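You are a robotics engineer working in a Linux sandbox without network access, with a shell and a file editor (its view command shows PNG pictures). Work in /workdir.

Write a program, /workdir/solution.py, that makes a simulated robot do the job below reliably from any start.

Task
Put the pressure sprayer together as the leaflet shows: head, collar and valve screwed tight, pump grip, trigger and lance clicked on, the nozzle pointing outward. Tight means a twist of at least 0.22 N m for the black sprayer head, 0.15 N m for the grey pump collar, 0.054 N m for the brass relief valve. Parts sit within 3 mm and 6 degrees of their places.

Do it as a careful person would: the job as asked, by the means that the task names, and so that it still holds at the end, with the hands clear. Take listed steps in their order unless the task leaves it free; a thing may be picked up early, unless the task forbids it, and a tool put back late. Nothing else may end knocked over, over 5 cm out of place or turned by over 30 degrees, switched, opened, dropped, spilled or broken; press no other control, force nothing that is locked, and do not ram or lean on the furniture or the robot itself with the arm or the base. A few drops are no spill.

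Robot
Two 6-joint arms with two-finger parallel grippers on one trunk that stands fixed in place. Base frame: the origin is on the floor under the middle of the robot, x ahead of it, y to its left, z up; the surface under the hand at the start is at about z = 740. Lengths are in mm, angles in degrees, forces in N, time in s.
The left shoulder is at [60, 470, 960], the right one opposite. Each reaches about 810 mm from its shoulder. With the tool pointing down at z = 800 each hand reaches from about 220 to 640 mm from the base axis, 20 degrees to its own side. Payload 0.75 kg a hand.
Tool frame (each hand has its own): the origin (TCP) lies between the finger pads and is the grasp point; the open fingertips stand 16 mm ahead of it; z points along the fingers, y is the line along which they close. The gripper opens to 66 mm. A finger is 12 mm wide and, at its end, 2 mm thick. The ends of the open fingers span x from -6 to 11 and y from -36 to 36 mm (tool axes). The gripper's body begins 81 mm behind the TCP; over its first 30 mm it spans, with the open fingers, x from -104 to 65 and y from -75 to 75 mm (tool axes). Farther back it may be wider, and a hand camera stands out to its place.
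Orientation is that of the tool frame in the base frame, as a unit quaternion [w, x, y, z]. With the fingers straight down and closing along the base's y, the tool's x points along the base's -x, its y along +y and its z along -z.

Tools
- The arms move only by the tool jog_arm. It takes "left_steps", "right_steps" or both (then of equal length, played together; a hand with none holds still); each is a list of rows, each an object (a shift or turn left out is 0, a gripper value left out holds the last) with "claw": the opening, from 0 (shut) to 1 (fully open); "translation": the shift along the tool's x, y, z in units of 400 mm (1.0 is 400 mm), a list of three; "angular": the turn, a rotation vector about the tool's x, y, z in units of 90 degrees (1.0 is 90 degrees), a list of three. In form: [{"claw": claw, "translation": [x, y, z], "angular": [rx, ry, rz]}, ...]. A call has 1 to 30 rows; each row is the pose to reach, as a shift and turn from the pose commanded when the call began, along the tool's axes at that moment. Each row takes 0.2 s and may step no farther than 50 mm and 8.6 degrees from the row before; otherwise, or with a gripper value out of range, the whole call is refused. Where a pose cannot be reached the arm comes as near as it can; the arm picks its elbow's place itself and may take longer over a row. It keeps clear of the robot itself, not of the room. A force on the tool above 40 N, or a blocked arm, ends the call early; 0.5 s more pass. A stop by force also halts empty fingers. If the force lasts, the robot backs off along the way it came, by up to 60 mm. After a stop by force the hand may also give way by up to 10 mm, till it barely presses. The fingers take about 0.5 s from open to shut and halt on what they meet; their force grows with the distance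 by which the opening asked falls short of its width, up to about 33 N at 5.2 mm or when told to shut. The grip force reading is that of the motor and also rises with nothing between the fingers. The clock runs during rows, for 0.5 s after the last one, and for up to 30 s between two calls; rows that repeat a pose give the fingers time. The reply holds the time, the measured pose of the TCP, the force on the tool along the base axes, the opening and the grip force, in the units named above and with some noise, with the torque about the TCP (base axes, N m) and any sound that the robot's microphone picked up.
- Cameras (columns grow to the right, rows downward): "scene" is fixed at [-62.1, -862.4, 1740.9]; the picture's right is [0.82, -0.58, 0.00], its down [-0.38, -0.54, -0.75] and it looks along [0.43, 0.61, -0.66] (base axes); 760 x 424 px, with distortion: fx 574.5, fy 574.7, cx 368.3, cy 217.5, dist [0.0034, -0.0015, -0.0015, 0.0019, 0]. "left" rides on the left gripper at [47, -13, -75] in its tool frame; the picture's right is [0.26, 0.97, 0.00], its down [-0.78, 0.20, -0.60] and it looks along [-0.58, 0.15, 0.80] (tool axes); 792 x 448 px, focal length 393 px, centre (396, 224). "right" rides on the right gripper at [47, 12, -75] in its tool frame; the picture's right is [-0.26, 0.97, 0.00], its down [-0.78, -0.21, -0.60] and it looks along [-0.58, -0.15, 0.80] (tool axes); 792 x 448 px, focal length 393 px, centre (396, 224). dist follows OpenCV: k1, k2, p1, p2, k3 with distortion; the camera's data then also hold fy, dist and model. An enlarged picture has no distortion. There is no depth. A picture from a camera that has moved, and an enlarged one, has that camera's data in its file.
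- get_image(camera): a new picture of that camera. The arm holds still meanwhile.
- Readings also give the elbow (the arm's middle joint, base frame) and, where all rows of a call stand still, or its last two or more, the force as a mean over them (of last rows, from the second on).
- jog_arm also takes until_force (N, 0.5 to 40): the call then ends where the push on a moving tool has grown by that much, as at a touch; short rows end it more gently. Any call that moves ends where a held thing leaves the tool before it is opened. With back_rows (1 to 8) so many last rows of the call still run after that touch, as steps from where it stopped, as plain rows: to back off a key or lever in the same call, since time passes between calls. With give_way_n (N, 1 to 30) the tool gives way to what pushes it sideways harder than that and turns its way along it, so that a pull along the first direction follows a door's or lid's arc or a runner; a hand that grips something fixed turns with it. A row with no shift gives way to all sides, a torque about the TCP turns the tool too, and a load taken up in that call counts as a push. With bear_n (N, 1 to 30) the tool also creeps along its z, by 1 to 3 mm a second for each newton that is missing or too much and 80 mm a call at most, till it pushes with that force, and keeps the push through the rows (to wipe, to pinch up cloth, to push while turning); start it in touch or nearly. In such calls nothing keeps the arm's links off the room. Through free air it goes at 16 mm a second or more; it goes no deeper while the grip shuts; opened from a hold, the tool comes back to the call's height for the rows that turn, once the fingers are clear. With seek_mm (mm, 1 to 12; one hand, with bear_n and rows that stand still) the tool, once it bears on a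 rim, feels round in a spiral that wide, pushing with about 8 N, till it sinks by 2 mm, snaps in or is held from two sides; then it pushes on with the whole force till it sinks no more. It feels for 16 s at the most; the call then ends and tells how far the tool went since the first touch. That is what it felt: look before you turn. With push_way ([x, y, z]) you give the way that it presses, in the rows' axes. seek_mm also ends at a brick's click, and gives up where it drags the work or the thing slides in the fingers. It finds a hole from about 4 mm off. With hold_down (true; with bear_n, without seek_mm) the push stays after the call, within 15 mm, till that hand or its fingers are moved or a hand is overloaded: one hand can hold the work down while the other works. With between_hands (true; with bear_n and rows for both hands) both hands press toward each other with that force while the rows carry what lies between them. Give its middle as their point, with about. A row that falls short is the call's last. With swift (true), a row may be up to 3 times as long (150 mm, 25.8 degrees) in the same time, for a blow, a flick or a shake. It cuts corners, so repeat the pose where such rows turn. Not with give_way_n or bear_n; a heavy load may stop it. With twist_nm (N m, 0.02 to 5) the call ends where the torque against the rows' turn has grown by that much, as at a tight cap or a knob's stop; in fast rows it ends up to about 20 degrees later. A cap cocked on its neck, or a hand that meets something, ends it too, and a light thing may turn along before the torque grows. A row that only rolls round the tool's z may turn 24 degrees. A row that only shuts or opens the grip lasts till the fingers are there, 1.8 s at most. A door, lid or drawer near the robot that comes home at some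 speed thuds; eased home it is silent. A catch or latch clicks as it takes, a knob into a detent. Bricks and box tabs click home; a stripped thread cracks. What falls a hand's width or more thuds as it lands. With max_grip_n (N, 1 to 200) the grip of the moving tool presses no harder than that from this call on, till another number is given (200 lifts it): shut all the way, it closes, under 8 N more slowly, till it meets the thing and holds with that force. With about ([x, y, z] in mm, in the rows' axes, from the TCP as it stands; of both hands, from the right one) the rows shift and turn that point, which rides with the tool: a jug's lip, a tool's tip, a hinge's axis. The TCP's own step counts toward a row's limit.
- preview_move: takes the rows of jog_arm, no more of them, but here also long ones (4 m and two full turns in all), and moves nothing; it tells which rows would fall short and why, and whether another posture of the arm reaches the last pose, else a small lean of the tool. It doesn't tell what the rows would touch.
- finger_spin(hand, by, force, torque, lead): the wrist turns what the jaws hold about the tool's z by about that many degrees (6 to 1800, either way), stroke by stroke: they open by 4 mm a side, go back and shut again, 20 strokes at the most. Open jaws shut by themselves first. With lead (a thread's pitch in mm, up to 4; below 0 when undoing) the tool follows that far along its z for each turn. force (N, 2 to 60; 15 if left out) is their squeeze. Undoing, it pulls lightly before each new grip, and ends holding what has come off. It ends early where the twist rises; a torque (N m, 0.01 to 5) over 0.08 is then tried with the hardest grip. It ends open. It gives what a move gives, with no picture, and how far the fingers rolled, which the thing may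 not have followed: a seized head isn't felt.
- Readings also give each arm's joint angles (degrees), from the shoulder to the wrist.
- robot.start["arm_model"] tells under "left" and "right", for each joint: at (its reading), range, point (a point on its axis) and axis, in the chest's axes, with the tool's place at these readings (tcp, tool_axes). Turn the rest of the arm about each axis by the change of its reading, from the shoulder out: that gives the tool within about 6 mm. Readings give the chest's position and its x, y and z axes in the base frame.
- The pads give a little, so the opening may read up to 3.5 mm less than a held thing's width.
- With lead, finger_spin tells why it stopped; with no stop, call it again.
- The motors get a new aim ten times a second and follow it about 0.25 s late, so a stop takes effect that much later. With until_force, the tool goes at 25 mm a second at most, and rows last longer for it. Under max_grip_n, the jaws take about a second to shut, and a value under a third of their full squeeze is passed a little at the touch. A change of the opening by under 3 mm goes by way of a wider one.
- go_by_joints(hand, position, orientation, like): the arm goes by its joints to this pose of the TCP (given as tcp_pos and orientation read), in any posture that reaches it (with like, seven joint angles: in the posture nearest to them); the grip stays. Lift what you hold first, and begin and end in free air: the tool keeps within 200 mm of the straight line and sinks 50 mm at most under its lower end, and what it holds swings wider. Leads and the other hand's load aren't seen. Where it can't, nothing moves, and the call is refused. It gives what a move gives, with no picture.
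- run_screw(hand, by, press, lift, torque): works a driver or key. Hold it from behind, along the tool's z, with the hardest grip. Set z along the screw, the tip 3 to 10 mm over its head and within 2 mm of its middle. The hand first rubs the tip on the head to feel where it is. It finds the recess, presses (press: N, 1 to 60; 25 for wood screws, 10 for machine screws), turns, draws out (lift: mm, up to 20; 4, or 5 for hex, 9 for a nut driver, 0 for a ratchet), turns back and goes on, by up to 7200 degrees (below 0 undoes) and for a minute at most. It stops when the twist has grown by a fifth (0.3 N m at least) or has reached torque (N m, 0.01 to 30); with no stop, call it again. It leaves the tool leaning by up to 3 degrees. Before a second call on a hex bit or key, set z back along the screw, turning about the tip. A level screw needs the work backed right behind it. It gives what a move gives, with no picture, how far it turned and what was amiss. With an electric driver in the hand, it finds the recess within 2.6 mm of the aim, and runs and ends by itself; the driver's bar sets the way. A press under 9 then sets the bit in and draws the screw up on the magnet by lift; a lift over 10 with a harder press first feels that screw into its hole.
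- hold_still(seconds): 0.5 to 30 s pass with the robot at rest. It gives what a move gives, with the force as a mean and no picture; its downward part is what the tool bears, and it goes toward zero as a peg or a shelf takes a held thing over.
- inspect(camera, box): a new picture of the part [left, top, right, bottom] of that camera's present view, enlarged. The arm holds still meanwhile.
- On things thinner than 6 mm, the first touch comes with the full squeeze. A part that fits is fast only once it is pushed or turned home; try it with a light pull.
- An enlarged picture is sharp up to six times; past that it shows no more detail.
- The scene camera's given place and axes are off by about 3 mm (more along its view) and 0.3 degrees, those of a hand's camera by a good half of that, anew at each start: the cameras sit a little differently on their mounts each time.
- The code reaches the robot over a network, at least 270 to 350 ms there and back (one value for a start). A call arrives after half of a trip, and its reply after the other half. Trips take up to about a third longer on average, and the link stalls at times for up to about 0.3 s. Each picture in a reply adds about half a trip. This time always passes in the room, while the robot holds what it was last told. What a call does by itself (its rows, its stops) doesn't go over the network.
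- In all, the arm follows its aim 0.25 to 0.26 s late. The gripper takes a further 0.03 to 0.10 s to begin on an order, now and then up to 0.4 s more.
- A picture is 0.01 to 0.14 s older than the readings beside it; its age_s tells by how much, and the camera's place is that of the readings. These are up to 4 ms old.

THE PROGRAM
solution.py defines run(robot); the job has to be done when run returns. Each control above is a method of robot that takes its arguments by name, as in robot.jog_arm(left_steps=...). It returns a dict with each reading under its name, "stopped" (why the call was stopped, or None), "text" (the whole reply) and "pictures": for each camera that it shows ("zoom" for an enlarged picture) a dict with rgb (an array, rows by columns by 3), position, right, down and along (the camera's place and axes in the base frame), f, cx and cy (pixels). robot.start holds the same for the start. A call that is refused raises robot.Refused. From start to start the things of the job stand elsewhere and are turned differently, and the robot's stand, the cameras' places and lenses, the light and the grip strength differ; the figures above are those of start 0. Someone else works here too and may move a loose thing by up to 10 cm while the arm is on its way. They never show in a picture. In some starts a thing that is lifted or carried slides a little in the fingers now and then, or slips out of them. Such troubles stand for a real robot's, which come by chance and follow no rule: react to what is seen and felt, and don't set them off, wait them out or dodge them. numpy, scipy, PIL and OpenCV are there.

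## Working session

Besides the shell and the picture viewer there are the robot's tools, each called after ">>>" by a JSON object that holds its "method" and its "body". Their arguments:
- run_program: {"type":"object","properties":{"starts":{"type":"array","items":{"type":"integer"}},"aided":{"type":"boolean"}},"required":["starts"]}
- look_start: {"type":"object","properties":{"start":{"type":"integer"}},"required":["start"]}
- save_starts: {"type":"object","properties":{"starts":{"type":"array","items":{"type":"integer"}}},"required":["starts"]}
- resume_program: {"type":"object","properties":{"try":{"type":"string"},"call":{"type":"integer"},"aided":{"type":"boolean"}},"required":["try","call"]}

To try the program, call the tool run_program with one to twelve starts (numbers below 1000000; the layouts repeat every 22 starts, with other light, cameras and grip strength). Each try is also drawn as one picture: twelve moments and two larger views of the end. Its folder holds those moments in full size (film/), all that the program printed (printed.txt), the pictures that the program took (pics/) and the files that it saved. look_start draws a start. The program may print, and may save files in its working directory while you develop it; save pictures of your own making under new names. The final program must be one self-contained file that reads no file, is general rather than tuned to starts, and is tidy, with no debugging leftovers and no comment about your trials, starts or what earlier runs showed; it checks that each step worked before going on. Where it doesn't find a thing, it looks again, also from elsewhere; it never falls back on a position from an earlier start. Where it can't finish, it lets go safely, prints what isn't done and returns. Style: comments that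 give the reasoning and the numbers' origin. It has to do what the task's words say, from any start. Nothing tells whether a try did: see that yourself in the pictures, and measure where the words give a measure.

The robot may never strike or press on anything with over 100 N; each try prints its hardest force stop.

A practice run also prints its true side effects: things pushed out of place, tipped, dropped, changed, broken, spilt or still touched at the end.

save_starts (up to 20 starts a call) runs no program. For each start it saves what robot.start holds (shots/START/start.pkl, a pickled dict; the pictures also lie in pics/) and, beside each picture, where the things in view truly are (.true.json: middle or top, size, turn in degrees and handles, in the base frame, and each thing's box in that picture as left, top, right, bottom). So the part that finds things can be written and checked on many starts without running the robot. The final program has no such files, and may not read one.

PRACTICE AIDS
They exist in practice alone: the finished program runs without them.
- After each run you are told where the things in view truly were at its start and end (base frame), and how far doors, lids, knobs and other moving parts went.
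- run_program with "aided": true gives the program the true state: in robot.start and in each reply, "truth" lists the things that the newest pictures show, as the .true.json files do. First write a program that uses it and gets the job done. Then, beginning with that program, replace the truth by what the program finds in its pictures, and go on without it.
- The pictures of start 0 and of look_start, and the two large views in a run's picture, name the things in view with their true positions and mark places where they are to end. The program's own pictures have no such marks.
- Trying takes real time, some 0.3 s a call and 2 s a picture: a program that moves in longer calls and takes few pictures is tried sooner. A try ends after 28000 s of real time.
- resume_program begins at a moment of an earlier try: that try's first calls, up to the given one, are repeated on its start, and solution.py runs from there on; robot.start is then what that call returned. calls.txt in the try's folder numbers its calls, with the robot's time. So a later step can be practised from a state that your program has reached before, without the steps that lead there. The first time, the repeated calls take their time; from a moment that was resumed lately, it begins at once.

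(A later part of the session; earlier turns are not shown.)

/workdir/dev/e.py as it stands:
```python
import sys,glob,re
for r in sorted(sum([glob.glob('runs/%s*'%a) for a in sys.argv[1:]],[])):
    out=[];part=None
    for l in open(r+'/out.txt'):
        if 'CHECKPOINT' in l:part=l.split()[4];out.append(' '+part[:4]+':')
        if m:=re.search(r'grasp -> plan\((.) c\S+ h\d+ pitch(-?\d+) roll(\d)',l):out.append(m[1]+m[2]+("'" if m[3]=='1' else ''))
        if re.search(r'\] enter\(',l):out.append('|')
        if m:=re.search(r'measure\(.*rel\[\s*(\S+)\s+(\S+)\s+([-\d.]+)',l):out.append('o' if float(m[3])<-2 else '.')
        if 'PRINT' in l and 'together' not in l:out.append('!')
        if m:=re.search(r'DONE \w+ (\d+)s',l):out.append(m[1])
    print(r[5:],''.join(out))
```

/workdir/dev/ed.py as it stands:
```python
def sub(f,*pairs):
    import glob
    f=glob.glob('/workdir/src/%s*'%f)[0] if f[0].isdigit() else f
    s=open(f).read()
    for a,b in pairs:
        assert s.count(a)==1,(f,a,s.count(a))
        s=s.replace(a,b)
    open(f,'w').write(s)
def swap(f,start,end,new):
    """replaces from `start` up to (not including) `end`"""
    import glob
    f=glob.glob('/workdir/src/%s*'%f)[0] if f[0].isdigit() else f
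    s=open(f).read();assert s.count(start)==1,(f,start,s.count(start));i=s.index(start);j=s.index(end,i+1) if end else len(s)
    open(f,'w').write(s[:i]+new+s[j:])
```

>>> {"method": "run_program", "body": {"starts": [150,151,152,153,155,156,158,159,161,165,166,170], "aided": true}}

```text
start 150: the program ran to its end; ended at 1694 s after 949 calls; force stops 0; side effects: none; picture: runs/044_start150/film.png
truly, at the start (base frame, mm): teal sprayer flask middle [520.0, 57.0, 824.0], turned 7.0 degrees; white strainer tube middle [417.0, 349.0, 797.0], turned 7.0 degrees; red neck seal middle [472.0, 203.0, 759.0], turned -91.0 degrees; brass pump barrel middle [653.0, 38.0, 808.0], turned -47.0 degrees; piston rod middle [467.0, -157.0, 820.0], turned -91.0 degrees; black sprayer head middle [707.0, 191.0, 780.0], turned 157.0 degrees; grey pump collar middle [390.0, -61.0, 755.0], turned 98.0 degrees; yellow pump grip middle [677.0, -139.0, 764.0], turned -66.0 degrees; brass relief valve middle [408.0, -184.0, 761.0], turned 119.0 degrees; red thumb trigger middle [665.0, -363.0, 760.0], turned -112.0 degrees; brass spray lance middle [574.0, -353.0, 789.0], turned -91.0 degrees; sprayer kit board middle [559.0, -28.0, 776.0], turned -91.0 degrees
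truly, at the end (base frame, mm): teal sprayer flask middle [282.0, 56.0, 815.0], turned 141.0 degrees; white strainer tube middle [283.0, 56.0, 853.0], turned -72.0 degrees; red neck seal middle [283.0, 56.0, 895.0], turned 79.0 degrees; brass pump barrel middle [283.0, 57.0, 882.0], turned 27.0 degrees; piston rod middle [283.0, 57.0, 898.0], turned -66.0 degrees; black sprayer head middle [280.0, 74.0, 907.0], turned -84.0 degrees; grey pump collar middle [282.0, 56.0, 937.0], turned -145.0 degrees; yellow pump grip middle [283.0, 57.0, 969.0], turned 102.0 degrees; red thumb trigger middle [275.0, 126.0, 924.0], turned 93.0 degrees; brass spray lance middle [289.0, -9.0, 945.0], turned -84.0 degrees

start 151: the program ran to its end; ended at 2000 s after 1162 calls; force stops 0; side effects: none; picture: runs/044_start151/film.png
truly, at the start (base frame, mm): teal sprayer flask middle [368.0, -190.0, 820.0], turned -41.0 degrees; white strainer tube middle [408.0, 93.0, 797.0], turned -144.0 degrees; red neck seal middle [474.0, 184.0, 759.0], turned -90.0 degrees; brass pump barrel middle [665.0, 41.0, 808.0], turned -53.0 degrees; piston rod middle [473.0, -176.0, 820.0], turned -90.0 degrees; black sprayer head middle [614.0, 234.0, 780.0], turned -119.0 degrees; grey pump collar middle [393.0, -79.0, 755.0], turned 170.0 degrees; yellow pump grip middle [647.0, -240.0, 764.0], turned 153.0 degrees; brass relief valve middle [601.0, -135.0, 761.0], turned -177.0 degrees; red thumb trigger middle [439.0, -384.0, 760.0], turned 90.0 degrees; brass spray lance middle [583.0, -371.0, 789.0], turned -90.0 degrees; sprayer kit board middle [563.0, -46.0, 776.0], turned -90.0 degrees
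truly, at the end (base frame, mm): teal sprayer flask middle [298.0, -4.0, 815.0], turned -164.0 degrees; piston rod middle [298.0, -3.0, 898.0], turned 20.0 degrees; black sprayer head middle [292.0, 13.0, 907.0], turned -70.0 degrees; grey pump collar middle [298.0, -4.0, 937.0], turned -17.0 degrees; yellow pump grip middle [298.0, -3.0, 969.0], turned 2.0 degrees; brass relief valve middle [285.0, 34.0, 925.0], turned 54.0 degrees; red thumb trigger middle [275.0, 62.0, 924.0], turned -57.0 degrees; brass spray lance middle [321.0, -66.0, 945.0], turned -70.0 degrees

start 152: the program ran to its end; ended at 1721 s after 953 calls; force stops 0; side effects: none; picture: runs/044_start152/film.png
truly, at the start (base frame, mm): teal sprayer flask middle [380.0, -8.0, 822.0], turned 11.0 degrees; white strainer tube middle [680.0, 61.0, 797.0], turned 165.0 degrees; red neck seal middle [467.0, 240.0, 759.0], turned -90.0 degrees; brass pump barrel middle [452.0, 325.0, 808.0], turned 25.0 degrees; piston rod middle [468.0, -120.0, 820.0], turned -90.0 degrees; black sprayer head middle [608.0, 368.0, 780.0], turned -105.0 degrees; grey pump collar middle [520.0, -290.0, 758.0], turned -151.0 degrees; yellow pump grip middle [531.0, -181.0, 764.0], turned -96.0 degrees; brass relief valve middle [431.0, 92.0, 761.0], turned -171.0 degrees; red thumb trigger middle [612.0, -32.0, 760.0], turned -104.0 degrees; brass spray lance middle [578.0, -315.0, 789.0], turned -90.0 degrees; sprayer kit board middle [558.0, 10.0, 776.0], turned -90.0 degrees
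truly, at the end (base frame, mm): teal sprayer flask middle [253.0, -61.0, 815.0], turned 142.0 degrees; white strainer tube middle [253.0, -61.0, 853.0], turned -156.0 degrees; red neck seal middle [253.0, -61.0, 895.0], turned 127.0 degrees; brass pump barrel middle [253.0, -60.0, 882.0], turned -54.0 degrees; piston rod middle [253.0, -60.0, 898.0], turned 146.0 degrees; black sprayer head middle [269.0, -52.0, 907.0], turned -150.0 degrees; grey pump collar middle [253.0, -61.0, 937.0], turned -14.0 degrees; yellow pump grip middle [253.0, -60.0, 969.0], turned -125.0 degrees; brass relief valve middle [288.0, -41.0, 925.0], turned 113.0 degrees; red thumb trigger middle [314.0, -26.0, 924.0], turned 2.0 degrees; brass spray lance middle [196.0, -94.0, 945.0], turned -149.0 degrees

start 153: the program ran to its end; ended at 1989 s after 1079 calls; force stops 0; side effects: none; picture: runs/044_start153/film.png
truly, at the start (base frame, mm): teal sprayer flask middle [633.0, 311.0, 824.0], turned 101.0 degrees; white strainer tube middle [471.0, 352.0, 797.0], turned -31.0 degrees; red neck seal middle [520.0, 270.0, 759.0], turned -90.0 degrees; brass pump barrel middle [493.0, 446.0, 808.0], turned -48.0 degrees; piston rod middle [520.0, -90.0, 820.0], turned -90.0 degrees; black sprayer head middle [703.0, 95.0, 780.0], turned -122.0 degrees; grey pump collar middle [440.0, -151.0, 755.0], turned -176.0 degrees; yellow pump grip middle [467.0, -40.0, 764.0], turned -24.0 degrees; brass relief valve middle [481.0, 93.0, 761.0], turned 67.0 degrees; red thumb trigger middle [714.0, -306.0, 760.0], turned -32.0 degrees; brass spray lance middle [630.0, -285.0, 789.0], turned -90.0 degrees; sprayer kit board middle [610.0, 40.0, 776.0], turned -90.0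 degrees
truly, at the end (base frame, mm): teal sprayer flask middle [278.0, 74.0, 815.0], turned 22.0 degrees; white strainer tube middle [278.0, 75.0, 853.0], turned 20.0 degrees; red neck seal middle [278.0, 74.0, 895.0], turned 121.0 degrees; brass pump barrel middle [278.0, 74.0, 882.0], turned -115.0 degrees; piston rod middle [278.0, 75.0, 898.0], turned 162.0 degrees; black sprayer head middle [275.0, 92.0, 907.0], turned -79.0 degrees; grey pump collar middle [278.0, 74.0, 937.0], turned 120.0 degrees; yellow pump grip middle [278.0, 75.0, 969.0], turned -15.0 degrees; brass relief valve middle [270.0, 113.0, 925.0], turned 31.0 degrees; red thumb trigger middle [265.0, 143.0, 924.0], turned 90.0 degrees; brass spray lance middle [290.0, 9.0, 945.0], turned -79.0 degrees

start 155: the program ran to its end; ended at 1801 s after 1065 calls; force stops 0; side effects: none; picture: runs/044_start155/film.png
truly, at the start (base frame, mm): teal sprayer flask middle [486.0, 43.0, 824.0], turned -66.0 degrees; white strainer tube middle [512.0, 429.0, 797.0], turned 64.0 degrees; red neck seal middle [470.0, 270.0, 759.0], turned -90.0 degrees; brass pump barrel middle [590.0, 378.0, 808.0], turned 150.0 degrees; piston rod middle [470.0, -90.0, 820.0], turned -90.0 degrees; black sprayer head middle [616.0, 183.0, 780.0], turned 157.0 degrees; grey pump collar middle [386.0, 162.0, 754.0], turned 158.0 degrees; yellow pump grip middle [309.0, -132.0, 755.0], turned -14.0 degrees; brass relief valve middle [478.0, -359.0, 761.0], turned -57.0 degrees; red thumb trigger middle [657.0, -86.0, 760.0], turned -86.0 degrees; brass spray lance middle [580.0, -285.0, 789.0], turned -90.0 degrees; sprayer kit board middle [560.0, 40.0, 776.0], turned -90.0 degrees
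truly, at the end (base frame, mm): teal sprayer flask middle [284.0, 26.0, 815.0], turned -171.0 degrees; white strainer tube middle [285.0, 26.0, 853.0], turned -26.0 degrees; red neck seal middle [285.0, 27.0, 895.0], turned -131.0 degrees; brass pump barrel middle [285.0, 26.0, 882.0], turned -141.0 degrees; piston rod middle [285.0, 27.0, 898.0], turned 44.0 degrees; black sprayer head middle [284.0, 44.0, 907.0], turned -88.0 degrees; grey pump collar middle [284.0, 26.0, 937.0], turned 164.0 degrees; yellow pump grip middle [285.0, 27.0, 969.0], turned -137.0 degrees; brass relief valve middle [283.0, 66.0, 925.0], turned -100.0 degrees; red thumb trigger middle [282.0, 96.0, 924.0], turned 144.0 degrees; brass spray lance middle [287.0, -40.0, 945.0], turned -88.0 degrees

start 156: the program ran to its end; ended at 491 s after 244 calls; force stops 0; side effects: none; picture: runs/044_start156/film.png
truly, at the start (base frame, mm): teal sprayer flask middle [469.0, -71.0, 824.0], turned -17.0 degrees; white strainer tube middle [461.0, 357.0, 797.0], turned 133.0 degrees; red neck seal middle [470.0, 170.0, 759.0], turned -90.0 degrees; brass pump barrel middle [675.0, 143.0, 808.0], turned -137.0 degrees; piston rod middle [470.0, -190.0, 820.0], turned -90.0 degrees; black sprayer head middle [637.0, -30.0, 780.0], turned 22.0 degrees; grey pump collar middle [544.0, -200.0, 758.0], turned 162.0 degrees; yellow pump grip middle [493.0, -331.0, 764.0], turned 78.0 degrees; brass relief valve middle [377.0, -14.0, 752.0], turned 40.0 degrees; red thumb trigger middle [516.0, -407.0, 760.0], turned 115.0 degrees; brass spray lance middle [580.0, -385.0, 789.0], turned -90.0 degrees; sprayer kit board middle [560.0, -60.0, 776.0], turned -90.0 degrees
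truly, at the end (base frame, mm): teal sprayer flask middle [291.0, 80.0, 815.0], turned 28.0 degrees; white strainer tube middle [291.0, 80.0, 853.0], turned 88.0 degrees; red neck seal middle [290.0, 80.0, 895.0], turned 120.0 degrees; brass pump barrel middle [675.0, 143.0, 808.0], turned -137.0 degrees; piston rod middle [470.0, -190.0, 820.0], turned -90.0 degrees; black sprayer head middle [661.0, -21.0, 780.0], turned 25.0 degrees; yellow pump grip middle [493.0, -331.0, 764.0], turned 78.0 degrees; red thumb trigger middle [516.0, -407.0, 760.0], turned 115.0 degrees; brass spray lance middle [580.0, -385.0, 789.0], turned -90.0 degrees

start 158: the program ran to its end; ended at 1724 s after 965 calls; force stops 0; side effects: none; picture: runs/044_start158/film.png
truly, at the start (base frame, mm): teal sprayer flask middle [498.0, 153.0, 824.0], turned 62.0 degrees; white strainer tube middle [314.0, 152.0, 788.0], turned -94.0 degrees; red neck seal middle [470.0, 270.0, 759.0], turned -90.0 degrees; brass pump barrel middle [526.0, 403.0, 808.0], turned -56.0 degrees; piston rod middle [470.0, -90.0, 820.0], turned -90.0 degrees; black sprayer head middle [613.0, 0.0, 780.0], turned 144.0 degrees; grey pump collar middle [396.0, -318.0, 756.0], turned 64.0 degrees; yellow pump grip middle [644.0, -242.0, 764.0], turned -109.0 degrees; brass relief valve middle [417.0, -144.0, 761.0], turned 24.0 degrees; red thumb trigger middle [480.0, -311.0, 760.0], turned 166.0 degrees; brass spray lance middle [580.0, -285.0, 789.0], turned -90.0 degrees; sprayer kit board middle [560.0, 40.0, 776.0], turned -90.0 degrees
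truly, at the end (base frame, mm): teal sprayer flask middle [281.0, -56.0, 815.0], turned -112.0 degrees; white strainer tube middle [282.0, -56.0, 853.0], turned 98.0 degrees; red neck seal middle [282.0, -57.0, 895.0], turned 162.0 degrees; brass pump barrel middle [282.0, -56.0, 882.0], turned 155.0 degrees; black sprayer head middle [285.0, -74.0, 907.0], turned 100.0 degrees; grey pump collar middle [281.0, -56.0, 937.0], turned -59.0 degrees; yellow pump grip middle [282.0, -57.0, 969.0], turned -66.0 degrees; brass relief valve middle [289.0, -96.0, 925.0], turned 4.0 degrees; red thumb trigger middle [294.0, -125.0, 924.0], turned -151.0 degrees; brass spray lance middle [270.0, 9.0, 945.0], turned 100.0 degrees

start 159: the program ran to its end; ended at 1929 s after 1086 calls; force stops 0; side effects: none; picture: runs/044_start159/film.png
truly, at the start (base frame, mm): teal sprayer flask middle [575.0, -55.0, 824.0], turned 175.0 degrees; white strainer tube middle [632.0, 371.0, 797.0], turned 136.0 degrees; red neck seal middle [520.0, 220.0, 759.0], turned -90.0 degrees; brass pump barrel middle [594.0, 207.0, 808.0], turned -24.0 degrees; piston rod middle [520.0, -140.0, 820.0], turned -90.0 degrees; black sprayer head middle [627.0, 89.0, 780.0], turned 177.0 degrees; grey pump collar middle [424.0, -32.0, 749.0], turned 141.0 degrees; yellow pump grip middle [335.0, -186.0, 755.0], turned 77.0 degrees; brass relief valve middle [458.0, 92.0, 761.0], turned 65.0 degrees; red thumb trigger middle [683.0, -253.0, 760.0], turned -5.0 degrees; brass spray lance middle [630.0, -335.0, 789.0], turned -90.0 degrees; sprayer kit board middle [610.0, -10.0, 776.0], turned -90.0 degrees
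truly, at the end (base frame, mm): teal sprayer flask middle [327.0, 91.0, 815.0], turned 173.0 degrees; white strainer tube middle [327.0, 92.0, 853.0], turned -136.0 degrees; red neck seal middle [326.0, 92.0, 895.0], turned 28.0 degrees; brass pump barrel middle [326.0, 92.0, 882.0], turned -70.0 degrees; piston rod middle [326.0, 92.0, 898.0], turned -114.0 degrees; black sprayer head middle [331.0, 109.0, 907.0], turned -104.0 degrees; grey pump collar middle [327.0, 91.0, 937.0], turned -51.0 degrees; yellow pump grip middle [326.0, 92.0, 969.0], turned -132.0 degrees; red thumb trigger middle [343.0, 159.0, 924.0], turned -92.0 degrees; brass spray lance middle [311.0, 27.0, 945.0], turned -104.0 degrees

start 161: the program ran to its end; ended at 1960 s after 1094 calls; force stops 0; side effects: none; picture: runs/044_start161/film.png
truly, at the start (base frame, mm): teal sprayer flask middle [456.0, 69.0, 824.0], turned 70.0 degrees; white strainer tube middle [431.0, 409.0, 797.0], turned 111.0 degrees; red neck seal middle [452.0, 260.0, 759.0], turned -88.0 degrees; brass pump barrel middle [534.0, 430.0, 808.0], turned 94.0 degrees; piston rod middle [462.0, -100.0, 820.0], turned -88.0 degrees; black sprayer head middle [628.0, 132.0, 780.0], turned 178.0 degrees; grey pump collar middle [429.0, -40.0, 758.0], turned -92.0 degrees; yellow pump grip middle [672.0, -76.0, 764.0], turned -59.0 degrees; brass relief valve middle [609.0, -241.0, 761.0], turned 179.0 degrees; red thumb trigger middle [617.0, -110.0, 760.0], turned -43.0 degrees; brass spray lance middle [577.0, -292.0, 789.0], turned -88.0 degrees; sprayer kit board middle [548.0, 32.0, 776.0], turned -88.0 degrees
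truly, at the end (base frame, mm): teal sprayer flask middle [269.0, -19.0, 815.0], turned 32.0 degrees; white strainer tube middle [269.0, -20.0, 853.0], turned 56.0 degrees; red neck seal middle [269.0, -20.0, 895.0], turned 128.0 degrees; brass pump barrel middle [268.0, -19.0, 882.0], turned -20.0 degrees; piston rod middle [269.0, -19.0, 898.0], turned 164.0 degrees; black sprayer head middle [276.0, -36.0, 907.0], turned 113.0 degrees; grey pump collar middle [269.0, -19.0, 937.0], turned -9.0 degrees; yellow pump grip middle [269.0, -19.0, 970.0], turned -39.0 degrees; brass relief valve middle [284.0, -56.0, 925.0], turned -55.0 degrees; brass spray lance middle [243.0, 42.0, 945.0], turned 114.0 degrees

start 165: the program ran to its end; ended at 1825 s after 1006 calls; force stops 0; side effects: none; picture: runs/044_start165/film.png
truly, at the start (base frame, mm): teal sprayer flask middle [568.0, 69.0, 824.0], turned 13.0 degrees; white strainer tube middle [677.0, 288.0, 797.0], turned -68.0 degrees; red neck seal middle [470.0, 270.0, 759.0], turned -90.0 degrees; brass pump barrel middle [324.0, 172.0, 799.0], turned 17.0 degrees; piston rod middle [470.0, -90.0, 820.0], turned -90.0 degrees; black sprayer head middle [534.0, 456.0, 780.0], turned -26.0 degrees; grey pump collar middle [429.0, 37.0, 758.0], turned 139.0 degrees; yellow pump grip middle [516.0, -49.0, 764.0], turned 74.0 degrees; brass relief valve middle [637.0, -109.0, 761.0], turned 77.0 degrees; red thumb trigger middle [514.0, -230.0, 760.0], turned 58.0 degrees; brass spray lance middle [580.0, -285.0, 789.0], turned -90.0 degrees; sprayer kit board middle [560.0, 40.0, 776.0], turned -90.0 degrees
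truly, at the end (base frame, mm): teal sprayer flask middle [265.0, -45.0, 815.0], turned 124.0 degrees; white strainer tube middle [266.0, -44.0, 853.0], turned 28.0 degrees; red neck seal middle [266.0, -44.0, 895.0], turned 119.0 degrees; brass pump barrel middle [266.0, -45.0, 882.0], turned -33.0 degrees; piston rod middle [266.0, -45.0, 898.0], turned 157.0 degrees; black sprayer head middle [272.0, -28.0, 907.0], turned -110.0 degrees; grey pump collar middle [265.0, -45.0, 937.0], turned 166.0 degrees; yellow pump grip middle [266.0, -45.0, 969.0], turned 37.0 degrees; red thumb trigger middle [290.0, 21.0, 924.0], turned 101.0 degrees; brass spray lance middle [243.0, -107.0, 945.0], turned -110.0 degrees

start 166: the program ran to its end; ended at 1775 s after 959 calls; force stops 0; side effects: none; picture: runs/044_start166/film.png
truly, at the start (base frame, mm): teal sprayer flask middle [386.0, 118.0, 822.0], turned -64.0 degrees; white strainer tube middle [634.0, -107.0, 797.0], turned -65.0 degrees; red neck seal middle [473.0, 271.0, 759.0], turned -90.0 degrees; brass pump barrel middle [654.0, 307.0, 808.0], turned -130.0 degrees; piston rod middle [474.0, -89.0, 820.0], turned -90.0 degrees; black sprayer head middle [708.0, 177.0, 780.0], turned 117.0 degrees; grey pump collar middle [476.0, -344.0, 758.0], turned -127.0 degrees; yellow pump grip middle [560.0, -121.0, 764.0], turned 77.0 degrees; brass relief valve middle [670.0, -254.0, 761.0], turned -122.0 degrees; red thumb trigger middle [474.0, -172.0, 760.0], turned -111.0 degrees; brass spray lance middle [585.0, -284.0, 789.0], turned -90.0 degrees; sprayer kit board middle [564.0, 41.0, 776.0], turned -90.0 degrees
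truly, at the end (base frame, mm): teal sprayer flask middle [280.0, -47.0, 815.0], turned 175.0 degrees; red neck seal middle [281.0, -46.0, 895.0], turned -41.0 degrees; brass pump barrel middle [281.0, -47.0, 882.0], turned 43.0 degrees; piston rod middle [281.0, -47.0, 898.0], turned 121.0 degrees; black sprayer head middle [286.0, -64.0, 907.0], turned 108.0 degrees; grey pump collar middle [280.0, -47.0, 937.0], turned -76.0 degrees; yellow pump grip middle [281.0, -47.0, 970.0], turned 49.0 degrees; brass relief valve middle [293.0, -85.0, 925.0], turned -119.0 degrees; red thumb trigger middle [302.0, -113.0, 924.0], turned -93.0 degrees; brass spray lance middle [260.0, 16.0, 945.0], turned 108.0 degrees

start 170: the program ran to its end; ended at 494 s after 235 calls; force stops 0; side effects: none; picture: runs/044_start170/film.png
truly, at the start (base frame, mm): teal sprayer flask middle [533.0, 43.0, 824.0], turned -78.0 degrees; white strainer tube middle [653.0, 12.0, 797.0], turned 110.0 degrees; red neck seal middle [470.0, 170.0, 759.0], turned -90.0 degrees; brass pump barrel middle [539.0, 163.0, 808.0], turned -20.0 degrees; piston rod middle [470.0, -190.0, 820.0], turned -90.0 degrees; black sprayer head middle [584.0, 331.0, 780.0], turned -134.0 degrees; grey pump collar middle [640.0, -98.0, 758.0], turned 178.0 degrees; yellow pump grip middle [310.0, -290.0, 755.0], turned -156.0 degrees; brass relief valve middle [424.0, -119.0, 761.0], turned -25.0 degrees; red thumb trigger middle [628.0, -170.0, 760.0], turned 178.0 degrees; brass spray lance middle [580.0, -385.0, 789.0], turned -90.0 degrees; sprayer kit board middle [560.0, -60.0, 776.0], turned -90.0 degrees
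truly, at the end (base frame, mm): teal sprayer flask middle [501.0, 82.0, 787.0], turned -96.0 degrees; white strainer tube middle [547.0, 87.0, 776.0], turned 107.0 degrees; red neck seal middle [483.0, 158.0, 757.0], turned -82.0 degrees; brass pump barrel middle [539.0, 163.0, 808.0], turned -20.0 degrees; piston rod middle [470.0, -190.0, 820.0], turned -90.0 degrees; black sprayer head middle [584.0, 331.0, 780.0], turned -134.0 degrees; grey pump collar middle [640.0, -98.0, 758.0], turned 178.0 degrees; yellow pump grip middle [310.0, -290.0, 755.0], turned -156.0 degrees; brass relief valve middle [424.0, -119.0, 761.0], turned -25.0 degrees; red thumb trigger middle [628.0, -170.0, 760.0], turned 178.0 degrees; brass spray lance middle [580.0, -385.0, 789.0], turned -90.0 degrees
```

```bash
cd /workdir && ./build && ./py dev/e.py 044
```

```text
044_start150  flas:l60'88 stra:l90|.o61 seal:l90...102 head:l60|.o|.o243 barr:l40'|.o68 rod:r60|.o61 coll:r70|.o|.o196 grip:r50|.o76 valv:r70|.o414 trig:r70|.o!95 lanc:r80|.o179
044_start151  flas:r60'66 stra:l90|.o66 seal:l90...107 head:l80|.o|.o288 barr:l40'|.o61 rod:r60|.o90 coll:r70|.o|.o204 grip:r70|.o78 valv:r70|.o616 trig:r80|.o59 lanc:!r80|...o261
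044_start152  flas:r60'77 stra:l40'|.o79 seal:l90...102 head:l80|.o|.o231 barr:l60|.o65 rod:r60|.o78 coll:r80|.o|.......o258 grip:r80|.o74 valv:l70|.o412 trig:r50|.o80 lanc:r80|...o159
044_start153  flas:l60'76 stra:l90|.o60 seal:l80...94 head:l35'|...o|.o325 barr:l60'|.o58 rod:r50|.o68 coll:r70|.o|.o221 grip:r60|.o75 valv:l70|.o411 trig:r40|.o!l80219 lanc:r75|.o!274
044_start155  flas:l60'70 stra:l90|.o53 seal:l90...82 head:l80|.o|.o278 barr:l60'|.o54 rod:r60|.o97 coll:l80|.o|.o218 grip:r70|.o84 valv:r70|...o398 trig:r50|.o!88 lanc:r80|.....o266
044_start156  flas:r6065 stra:l90|.o63 seal:l90...86 head:!!!!!!!
044_start158  flas:l60'73 stra:l70|.o70 seal:l90...111 head:l50|...o|.o253 barr:l60|.o75 rod:r60|.o91 coll:r70|...o|.o230 grip:r70|.o70 valv:r70|.o381 trig:r80|.o!80 lanc:r90|.o182
044_start159  flas:r6075 stra:l70'|.o77 seal:l70'...103 head:l60|.o|.o226 barr:l60|...o83 rod:r50|.o99 coll:r60|.o|.o228 grip:r60|.o101 valv:l60'|.o416 trig:r60|.o142 lanc:r75|.......o272
044_start161  flas:l60'76 stra:l70'|.o73 seal:l90...96 head:l70|.o|.o272 barr:l60|.o95 rod:r60|.o88 coll:l70|.o|.o254 grip:r45|.o77 valv:r60|.o478 trig:r70|.o!r80!154 lanc:r90|.o!192
044_start165  flas:l6069 stra:l70|.o79 seal:l90...96 head:l80|...o|.o310 barr:l60|.o70 rod:r60|.o85 coll:l70|.o|.o216 grip:r70|.o76 valv:r-40'l50'|.o503 trig:r80|.o88 lanc:r80|.o126
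044_start166  flas:l60'73 stra:r60'|.o94 seal:l90...116 head:l50'|.o|...o252 barr:l60|.o66 rod:r60|.o76 coll:r80|.o|...o215 grip:r80|.o104 valv:r60|.o420 trig:r80|.o65 lanc:r90|.o183
044_start170  flas:l6068 stra:l40'|.o69 seal:l90! flas:l60'!!!!!!!
```

```bash
cd /workdir; grep -n "DONE seal" runs/044_start156/out.txt; sed -n '/DONE seal/,$p' runs/044_start156/out.txt | cut -c1-220 | head -70
```

```text
105:[162 p582 301s] DONE seal 86s 48 calls cpu17
[162 p582 301s] DONE seal 86s 48 calls cpu17
[162 p582 301s] CHECKPOINT head call 162
[162 p583 301s] plans plan(r c3.2 h58 pitch40 roll180 yaw0) plan(r c3.4 h58 pitch35 roll0 yaw0) cpu0
[162 p583 301s] grasp(head)
[165 p588 313s] .fit() -> [head] head q0.65 d[-0.8 -0.3  1. ] r[-0.4  0.2 -0.1] r 
[168 p591 319s] .settle(R) -> 1.69  
[169 p591 319s] .fit() -> [head] head q0.63 d[ 0.5 -0.2 -0.2] r[-0.4 -0.1 -0. ] r 
[173 p594 326s] .settle(R) -> 1.20  
[175 p596 328s] !! grasp(head) Trouble the fingers shut to 0 mm on the head, not to 33
[175 p596 328s] PRINT head: the fingers shut to 0 mm on the head, not to 33
[175 p596 328s] recover(head regrasp=False)
[183 p606 341s] .is_on_sprayer(head)
[183 p606 341s] .is_on_sprayer -> False  
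[183 p606 341s] .confirm(head)
[184 p610 347s] ..watch(R 317.73 45 [head]) ->  az66 el42 d313 
[186 p612 350s] ..watch(R 317.73 45 [head]) ->  az6 el43 d315 
[187 p614 350s] ..fit() ->  head q0.20 d[ 3.3 -1.7  0.7] r[-3.8 -1.3  3.1] rr 
[187 p614 350s] .confirm -> False  
[187 p614 350s] .seek(head)
[188 p615 352s] ..watch(R 300 55) ->  az5 el46 d308 
[190 p618 359s] ..watch(R 300 55) ->  az86 el52 d308 
[192 p635 359s] ..find(head) -> 0.58  cpu8
[192 p635 359s] ..confirm(head)
[193 p638 370s] ...watch(R 317.73 45 [head]) ->  az85 el51 d321 
[195 p642 375s] ...watch(R 317.73 45 [head]) ->  az6 el44 d321 
[196 p643 375s] ...fit() -> [head] head q0.65 d[-0.5 -0.5  0.4] r[-0.2 -0.3 -0.1] rr 
[196 p643 375s] ..confirm -> True  
[196 p643 375s] .seek ->  [663.6 -26.5 778.6] t0 true [661.0, -21.0, 780.0] y25 t0 cpu9
[196 p644 375s] plans cpu1
[196 p644 375s] turn_over(head True)
[196 p653 375s] !! turn_over(head True) Trouble no grasp reaches the head where it lies
[196 p653 375s] PRINT head: no grasp reaches the head where it lies
[196 p653 375s] recover(head regrasp=True)
[203 p660 393s] .is_on_sprayer(head)
[203 p660 393s] .is_on_sprayer -> False  
[203 p660 393s] .confirm(head)
[204 p661 394s] ..watch(R 317.73 45 [head]) ->  az6 el44 d321 
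[206 p664 400s] ..watch(R 317.73 45 [head]) ->  az86 el51 d322 
[207 p665 400s] ..fit() -> [head] head q0.65 d[ 0.3 -0.   0.2] r[ 0. -0.  0.] rr 
[207 p665 400s] .confirm -> True  
[207 p666 400s] plans cpu1
[207 p666 400s] turn_over(head True)
[207 p674 400s] !! turn_over(head True) Trouble no grasp reaches the head where it lies
[207 p674 400s] PRINT head: no grasp reaches the head where it lies
[207 p674 400s] recover(head regrasp=False)
[214 p681 418s] .is_on_sprayer(head)
[214 p681 418s] .is_on_sprayer -> False  
[214 p681 418s] .confirm(head)
[215 p682 419s] ..watch(R 317.73 45 [head]) ->  az86 el50 d318 
[217 p685 424s] ..watch(R 317.73 45 [head]) ->  az6 el43 d315 
[218 p686 424s] ..fit() -> [head] head q0.64 d[-0.5 -0.  -0.3] r[-0.  0. -0.] rr 
[218 p686 424s] .confirm -> True  
[218 p687 424s] plans cpu1
[218 p687 424s] turn_over(head True)
[218 p694 424s] !! turn_over(head True) Trouble no grasp reaches the head where it lies
[218 p694 424s] PRINT head: no grasp reaches the head where it lies
[218 p694 424s] recover(head regrasp=True)
[225 p701 442s] .is_on_sprayer(head)
[225 p701 442s] .is_on_sprayer -> False  
[225 p701 442s] .confirm(head)
[226 p702 443s] ..watch(R 317.73 45 [head]) ->  az6 el44 d321 
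[228 p705 449s] ..watch(R 317.73 45 [head]) ->  az86 el51 d320 
[229 p706 449s] ..fit() -> [head] head q0.64 d[0.7 0.  0.5] r[-0.  0. -0.] rr 
[229 p706 449s] .confirm -> True  
[229 p706 449s] plans cpu1
[229 p706 449s] turn_over(head True)
[229 p712 449s] !! turn_over(head True) Trouble no grasp reaches the head where it lies
[229 p712 449s] PRINT head: no grasp reaches the head where it lies
[229 p712 449s] recover(head regrasp=False)
[236 p720 465s] .is_on_sprayer(head)
```

```bash
cd /workdir && sed -n '/DONE strainer/,$p' runs/044_start170/out.txt | cut -c1-220 | head -120
```

```text
[120 p420 217s] DONE strainer 69s 41 calls cpu6
[120 p420 217s] CHECKPOINT seal call 120
[120 p427 217s] plans plan(l c4.5 h2 pitch90 roll0 yaw120) plan(l c4.6 h2 pitch90 roll0 yaw135) cpu4
[120 p427 217s] grasp(seal)
[122 p433 232s] .settle(L) -> 2.28  
[124 p434 233s] .fit() -> [seal] seal q0.88 d[ 0.2 -0.4 -0.3] r[ 0.1  0.  -0. ] l 
[125 p435 235s] .settle(L) -> 1.56  
[126 p436 235s] .fit() -> [seal] seal q0.87 d[0.1 0.1 0.1] r[ 0. -0. -0.] l 
[127 p437 238s] .settle(L) -> 1.16  
[129 p440 240s] grasp -> plan(l c4.5 h2 pitch90 roll0 yaw120) w3.4 q[-36.  40.  86.  -2.  52. 107.] 
[130 p442 243s] hold_over(L)
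[131 p443 243s] .fit() -> [seal] seal q0.84 d[-2.2 -0.4 -0.7] r[-0.4 -0.5 -0. ] l 
[133 p449 251s]   < jog_arm stopped in row 9 (left hand): the held thing left the tool; the commanded pose is now the measured one stopped in row 9 (left hand): the held thing left the tool; the commanded pose is now the
[133 p449 251s] .!! travel(L) Trouble the left arm was stopped in row 9 (left hand): the held thing left the tool; the commanded pose is now the measured one
[133 p449 251s] PRINT seal: the left arm was stopped in row 9 (left hand): the held thing left the tool; the commanded pose is now the measured one
[133 p449 251s] recover(seal regrasp=False)
[141 p456 263s] .is_on_sprayer(seal)
[142 p457 265s] ..watch(L 260 ignore=[seal]) ->  az-113 el21 d253 
[143 p460 270s] ..watch(R 260 ignore=[seal]) ->  az143 el22 d260 
[145 p463 270s] ...fit() -> [flask] flask q0.61 d[-0.3  0.9  0. ] r[-0.  0.  0.] lr 
[145 p463 270s] ..locate([L,R]) ->  [294.7 -37.1 740. ] y0 true [303.0, -39.0, 815.0] y-93 t0  
[147 p466 270s] ...search(seal) -> True seal q0.63 d[-0.3  0.3 -4. ] r[ 0.   0.1 -0. ] lr 
[147 p466 270s] ...fit() -> [seal,flask] seal q0.62 d[-0.1 -0.1 -0.1] r[ 0.  -0.1 -0. ] flask q0.74 d[0.2 0.  0.1] r[-0.  0. -0.] lr 
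[147 p466 270s] ..look_at(seal [L,R]) -> False off[-0.6  0.  -4.2] tilt0.1 yaw17 true [483.0, 158.0, 757.0] y-82 t15 
[147 p466 270s] .is_on_sprayer -> False  cpu2
[147 p466 270s] .confirm(seal)
[148 p470 280s] ..watch(R 212.61 45 [seal]) ->  az-5 el52 d212 
[150 p473 285s] ..watch(R 212.61 45 [seal]) ->  az96 el45 d207 
[151 p475 285s] ..fit() -> [seal] seal q0.76 d[ 0.3  0.4 -0.4] r[-0.5 -0.5  0. ] rr 
[151 p475 285s] .confirm -> True  cpu2
[151 p475 285s] CHECKPOINT flask call 151
[151 p479 285s] plans plan(l c1.5 h117 pitch60 roll180 yaw-225) plan(l c1.5 h117 pitch60 roll180 yaw-45) cpu3
[151 p479 285s] grasp(flask)
[154 p485 299s] .fit() -> [flask] flask q0.56 d[-0.2 -0.5 -0.1] r[-0.  -0.4 -0. ] l 
[157 p487 304s] .settle(L) -> 1.40  
[158 p488 304s] .fit() -> [flask] flask q0.54 d[-0.1  0.2  0.1] r[-0.1  0.3  0. ] l 
[163 p491 311s] .settle(L) -> 1.02  
[165 p494 314s] grasp -> plan(l c1.5 h117 pitch60 roll180 yaw-225) w53.7 q[-76.  53.  48.  28.  84.  76.] 
[167 p498 316s] fit() -> [flask] flask q0.68 d[-0.7  2.  -0.1] r[-0.  -0.2  0. ] l 
[167 p498 316s] put(L)
[167 p547 316s] .!! travel(L) NoWay there is no free way for the left arm
[167 p547 316s] PRINT flask: there is no free way for the left arm
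[167 p547 316s] recover(flask regrasp=False)
[175 p577 347s] fit() -> [flask] flask q0.67 d[-0.1  0.   0. ] r[0.  0.1 0. ] l 
[175 p577 347s] put(L)
[177 p608 366s]   < jog_arm  heard: thud, thud
[178 p609 367s]   < jog_arm stopped in row 1 (left hand): the held thing left the tool; the commanded pose is now the measured one stopped in row 1 (left hand): the held thing left the tool; the commanded pose is now the
[178 p609 367s] .!! travel(L) Trouble the left arm was stopped in row 1 (left hand): the held thing left the tool; the commanded pose is now the measured one
[178 p609 367s] PRINT flask: the left arm was stopped in row 1 (left hand): the held thing left the tool; the commanded pose is now the measured one
[178 p609 367s] recover(flask regrasp=True)
[186 p614 379s] .is_on_sprayer(flask)
[186 p614 379s] .is_on_sprayer -> False  
[186 p614 379s] .confirm(flask)
[187 p615 381s] ..watch(L 352.53 45 [flask]) ->  az-96 el47 d349 
[189 p617 384s] ..watch(L 352.53 45 [flask]) ->  az-21 el45 d353 
[190 p618 384s] ..fit() ->  flask q0.09 d[ 2.  -1.1 -0.5] r[1.8 2.3 0. ] ll 
[190 p618 384s] .confirm -> False  
[190 p618 384s] .seek(flask)
[191 p620 388s] ..watch(L 300 55) ->  az12 el56 d305 
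[193 p623 391s] ..watch(L 300 55) ->  az-62 el56 d296 
[195 p632 391s] ..find(flask) -> 0.66  cpu5
[195 p632 391s] ..confirm(flask)
[196 p634 399s] ...watch(L 352.53 45 [flask]) ->  az-35 el44 d349 
[198 p637 403s] ...watch(L 352.53 45 [flask]) ->  az24 el45 d353 
[199 p638 403s] ...fit() -> [flask] flask q0.56 d[-0.3 -0.5  0.6] r[-0.1  0.1 -0. ] ll 
[199 p638 403s] ..confirm -> True  
[199 p638 403s] .seek ->  [496.1  82.4 785.2] t103 true [501.0, 82.0, 787.0] y-96 t103 cpu6
[199 p640 403s] plans cpu1
[199 p640 403s] turn_over(flask True)
[199 p652 403s] !! turn_over(flask True) Trouble no grasp reaches the flask where it lies
[199 p652 403s] PRINT flask: no grasp reaches the flask where it lies
[199 p652 403s] recover(flask regrasp=False)
[206 p660 423s] .is_on_sprayer(flask)
[206 p660 423s] .is_on_sprayer -> False  
[206 p660 423s] .confirm(flask)
[207 p660 424s] ..watch(L 352.53 45 [flask]) ->  az25 el44 d353 
[209 p663 428s] ..watch(L 352.53 45 [flask]) ->  az-50 el45 d348 
[210 p665 428s] ..fit() -> [flask] flask q0.54 d[1.1 0.5 0. ] r[ 0. -0. -0.] ll 
[210 p665 428s] .confirm -> True  
[210 p667 428s] plans cpu1
[210 p667 428s] turn_over(flask True)
[210 p681 428s] !! turn_over(flask True) Trouble no grasp reaches the flask where it lies
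[210 p681 428s] PRINT flask: no grasp reaches the flask where it lies
[210 p681 428s] recover(flask regrasp=True)
[217 p688 447s] .is_on_sprayer(flask)
[217 p688 447s] .is_on_sprayer -> False  
[217 p688 447s] .confirm(flask)
[218 p689 449s] ..watch(L 352.53 45 [flask]) ->  az-50 el45 d348 
[220 p692 452s] ..watch(L 352.53 45 [flask]) ->  az24 el44 d351 
[221 p693 452s] ..fit() -> [flask] flask q0.54 d[-1.  -0.1 -1. ] r[ 0.  0. -0.] ll 
[221 p693 452s] .confirm -> True  
[221 p695 452s] plans cpu1
[221 p695 452s] turn_over(flask True)
[221 p707 452s] !! turn_over(flask True) Trouble no grasp reaches the flask where it lies
[221 p707 452s] PRINT flask: no grasp reaches the flask where it lies
[221 p707 452s] recover(flask regrasp=False)
[228 p716 472s] .is_on_sprayer(flask)
[228 p716 472s] .is_on_sprayer -> False  
[228 p716 472s] .confirm(flask)
[229 p717 474s] ..watch(L 352.53 45 [flask]) ->  az24 el45 d350 
[231 p719 478s] ..watch(L 352.53 45 [flask]) ->  az-50 el45 d348 
[232 p720 478s] ..fit() -> [flask] flask q0.54 d[ 1.1 -0.1  1. ] r[ 0. -0. -0.] ll 
[232 p720 478s] .confirm -> True  
[232 p722 478s] plans cpu1
[232 p722 478s] turn_over(flask True)
[232 p730 478s] !! turn_over(flask True) Trouble no grasp reaches the flask where it lies
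[232 p730 478s] PRINT flask: no grasp reaches the flask where it lies
[232 p730 478s] PRINT Stopped, because the flask would not go on in 6 attempts. Not done: strainer, seal, head, barrel, rod, collar, grip, valve, trigger, lance.
[232 p730 478s] finish()
[235 p736 493s] END cpu 148
```

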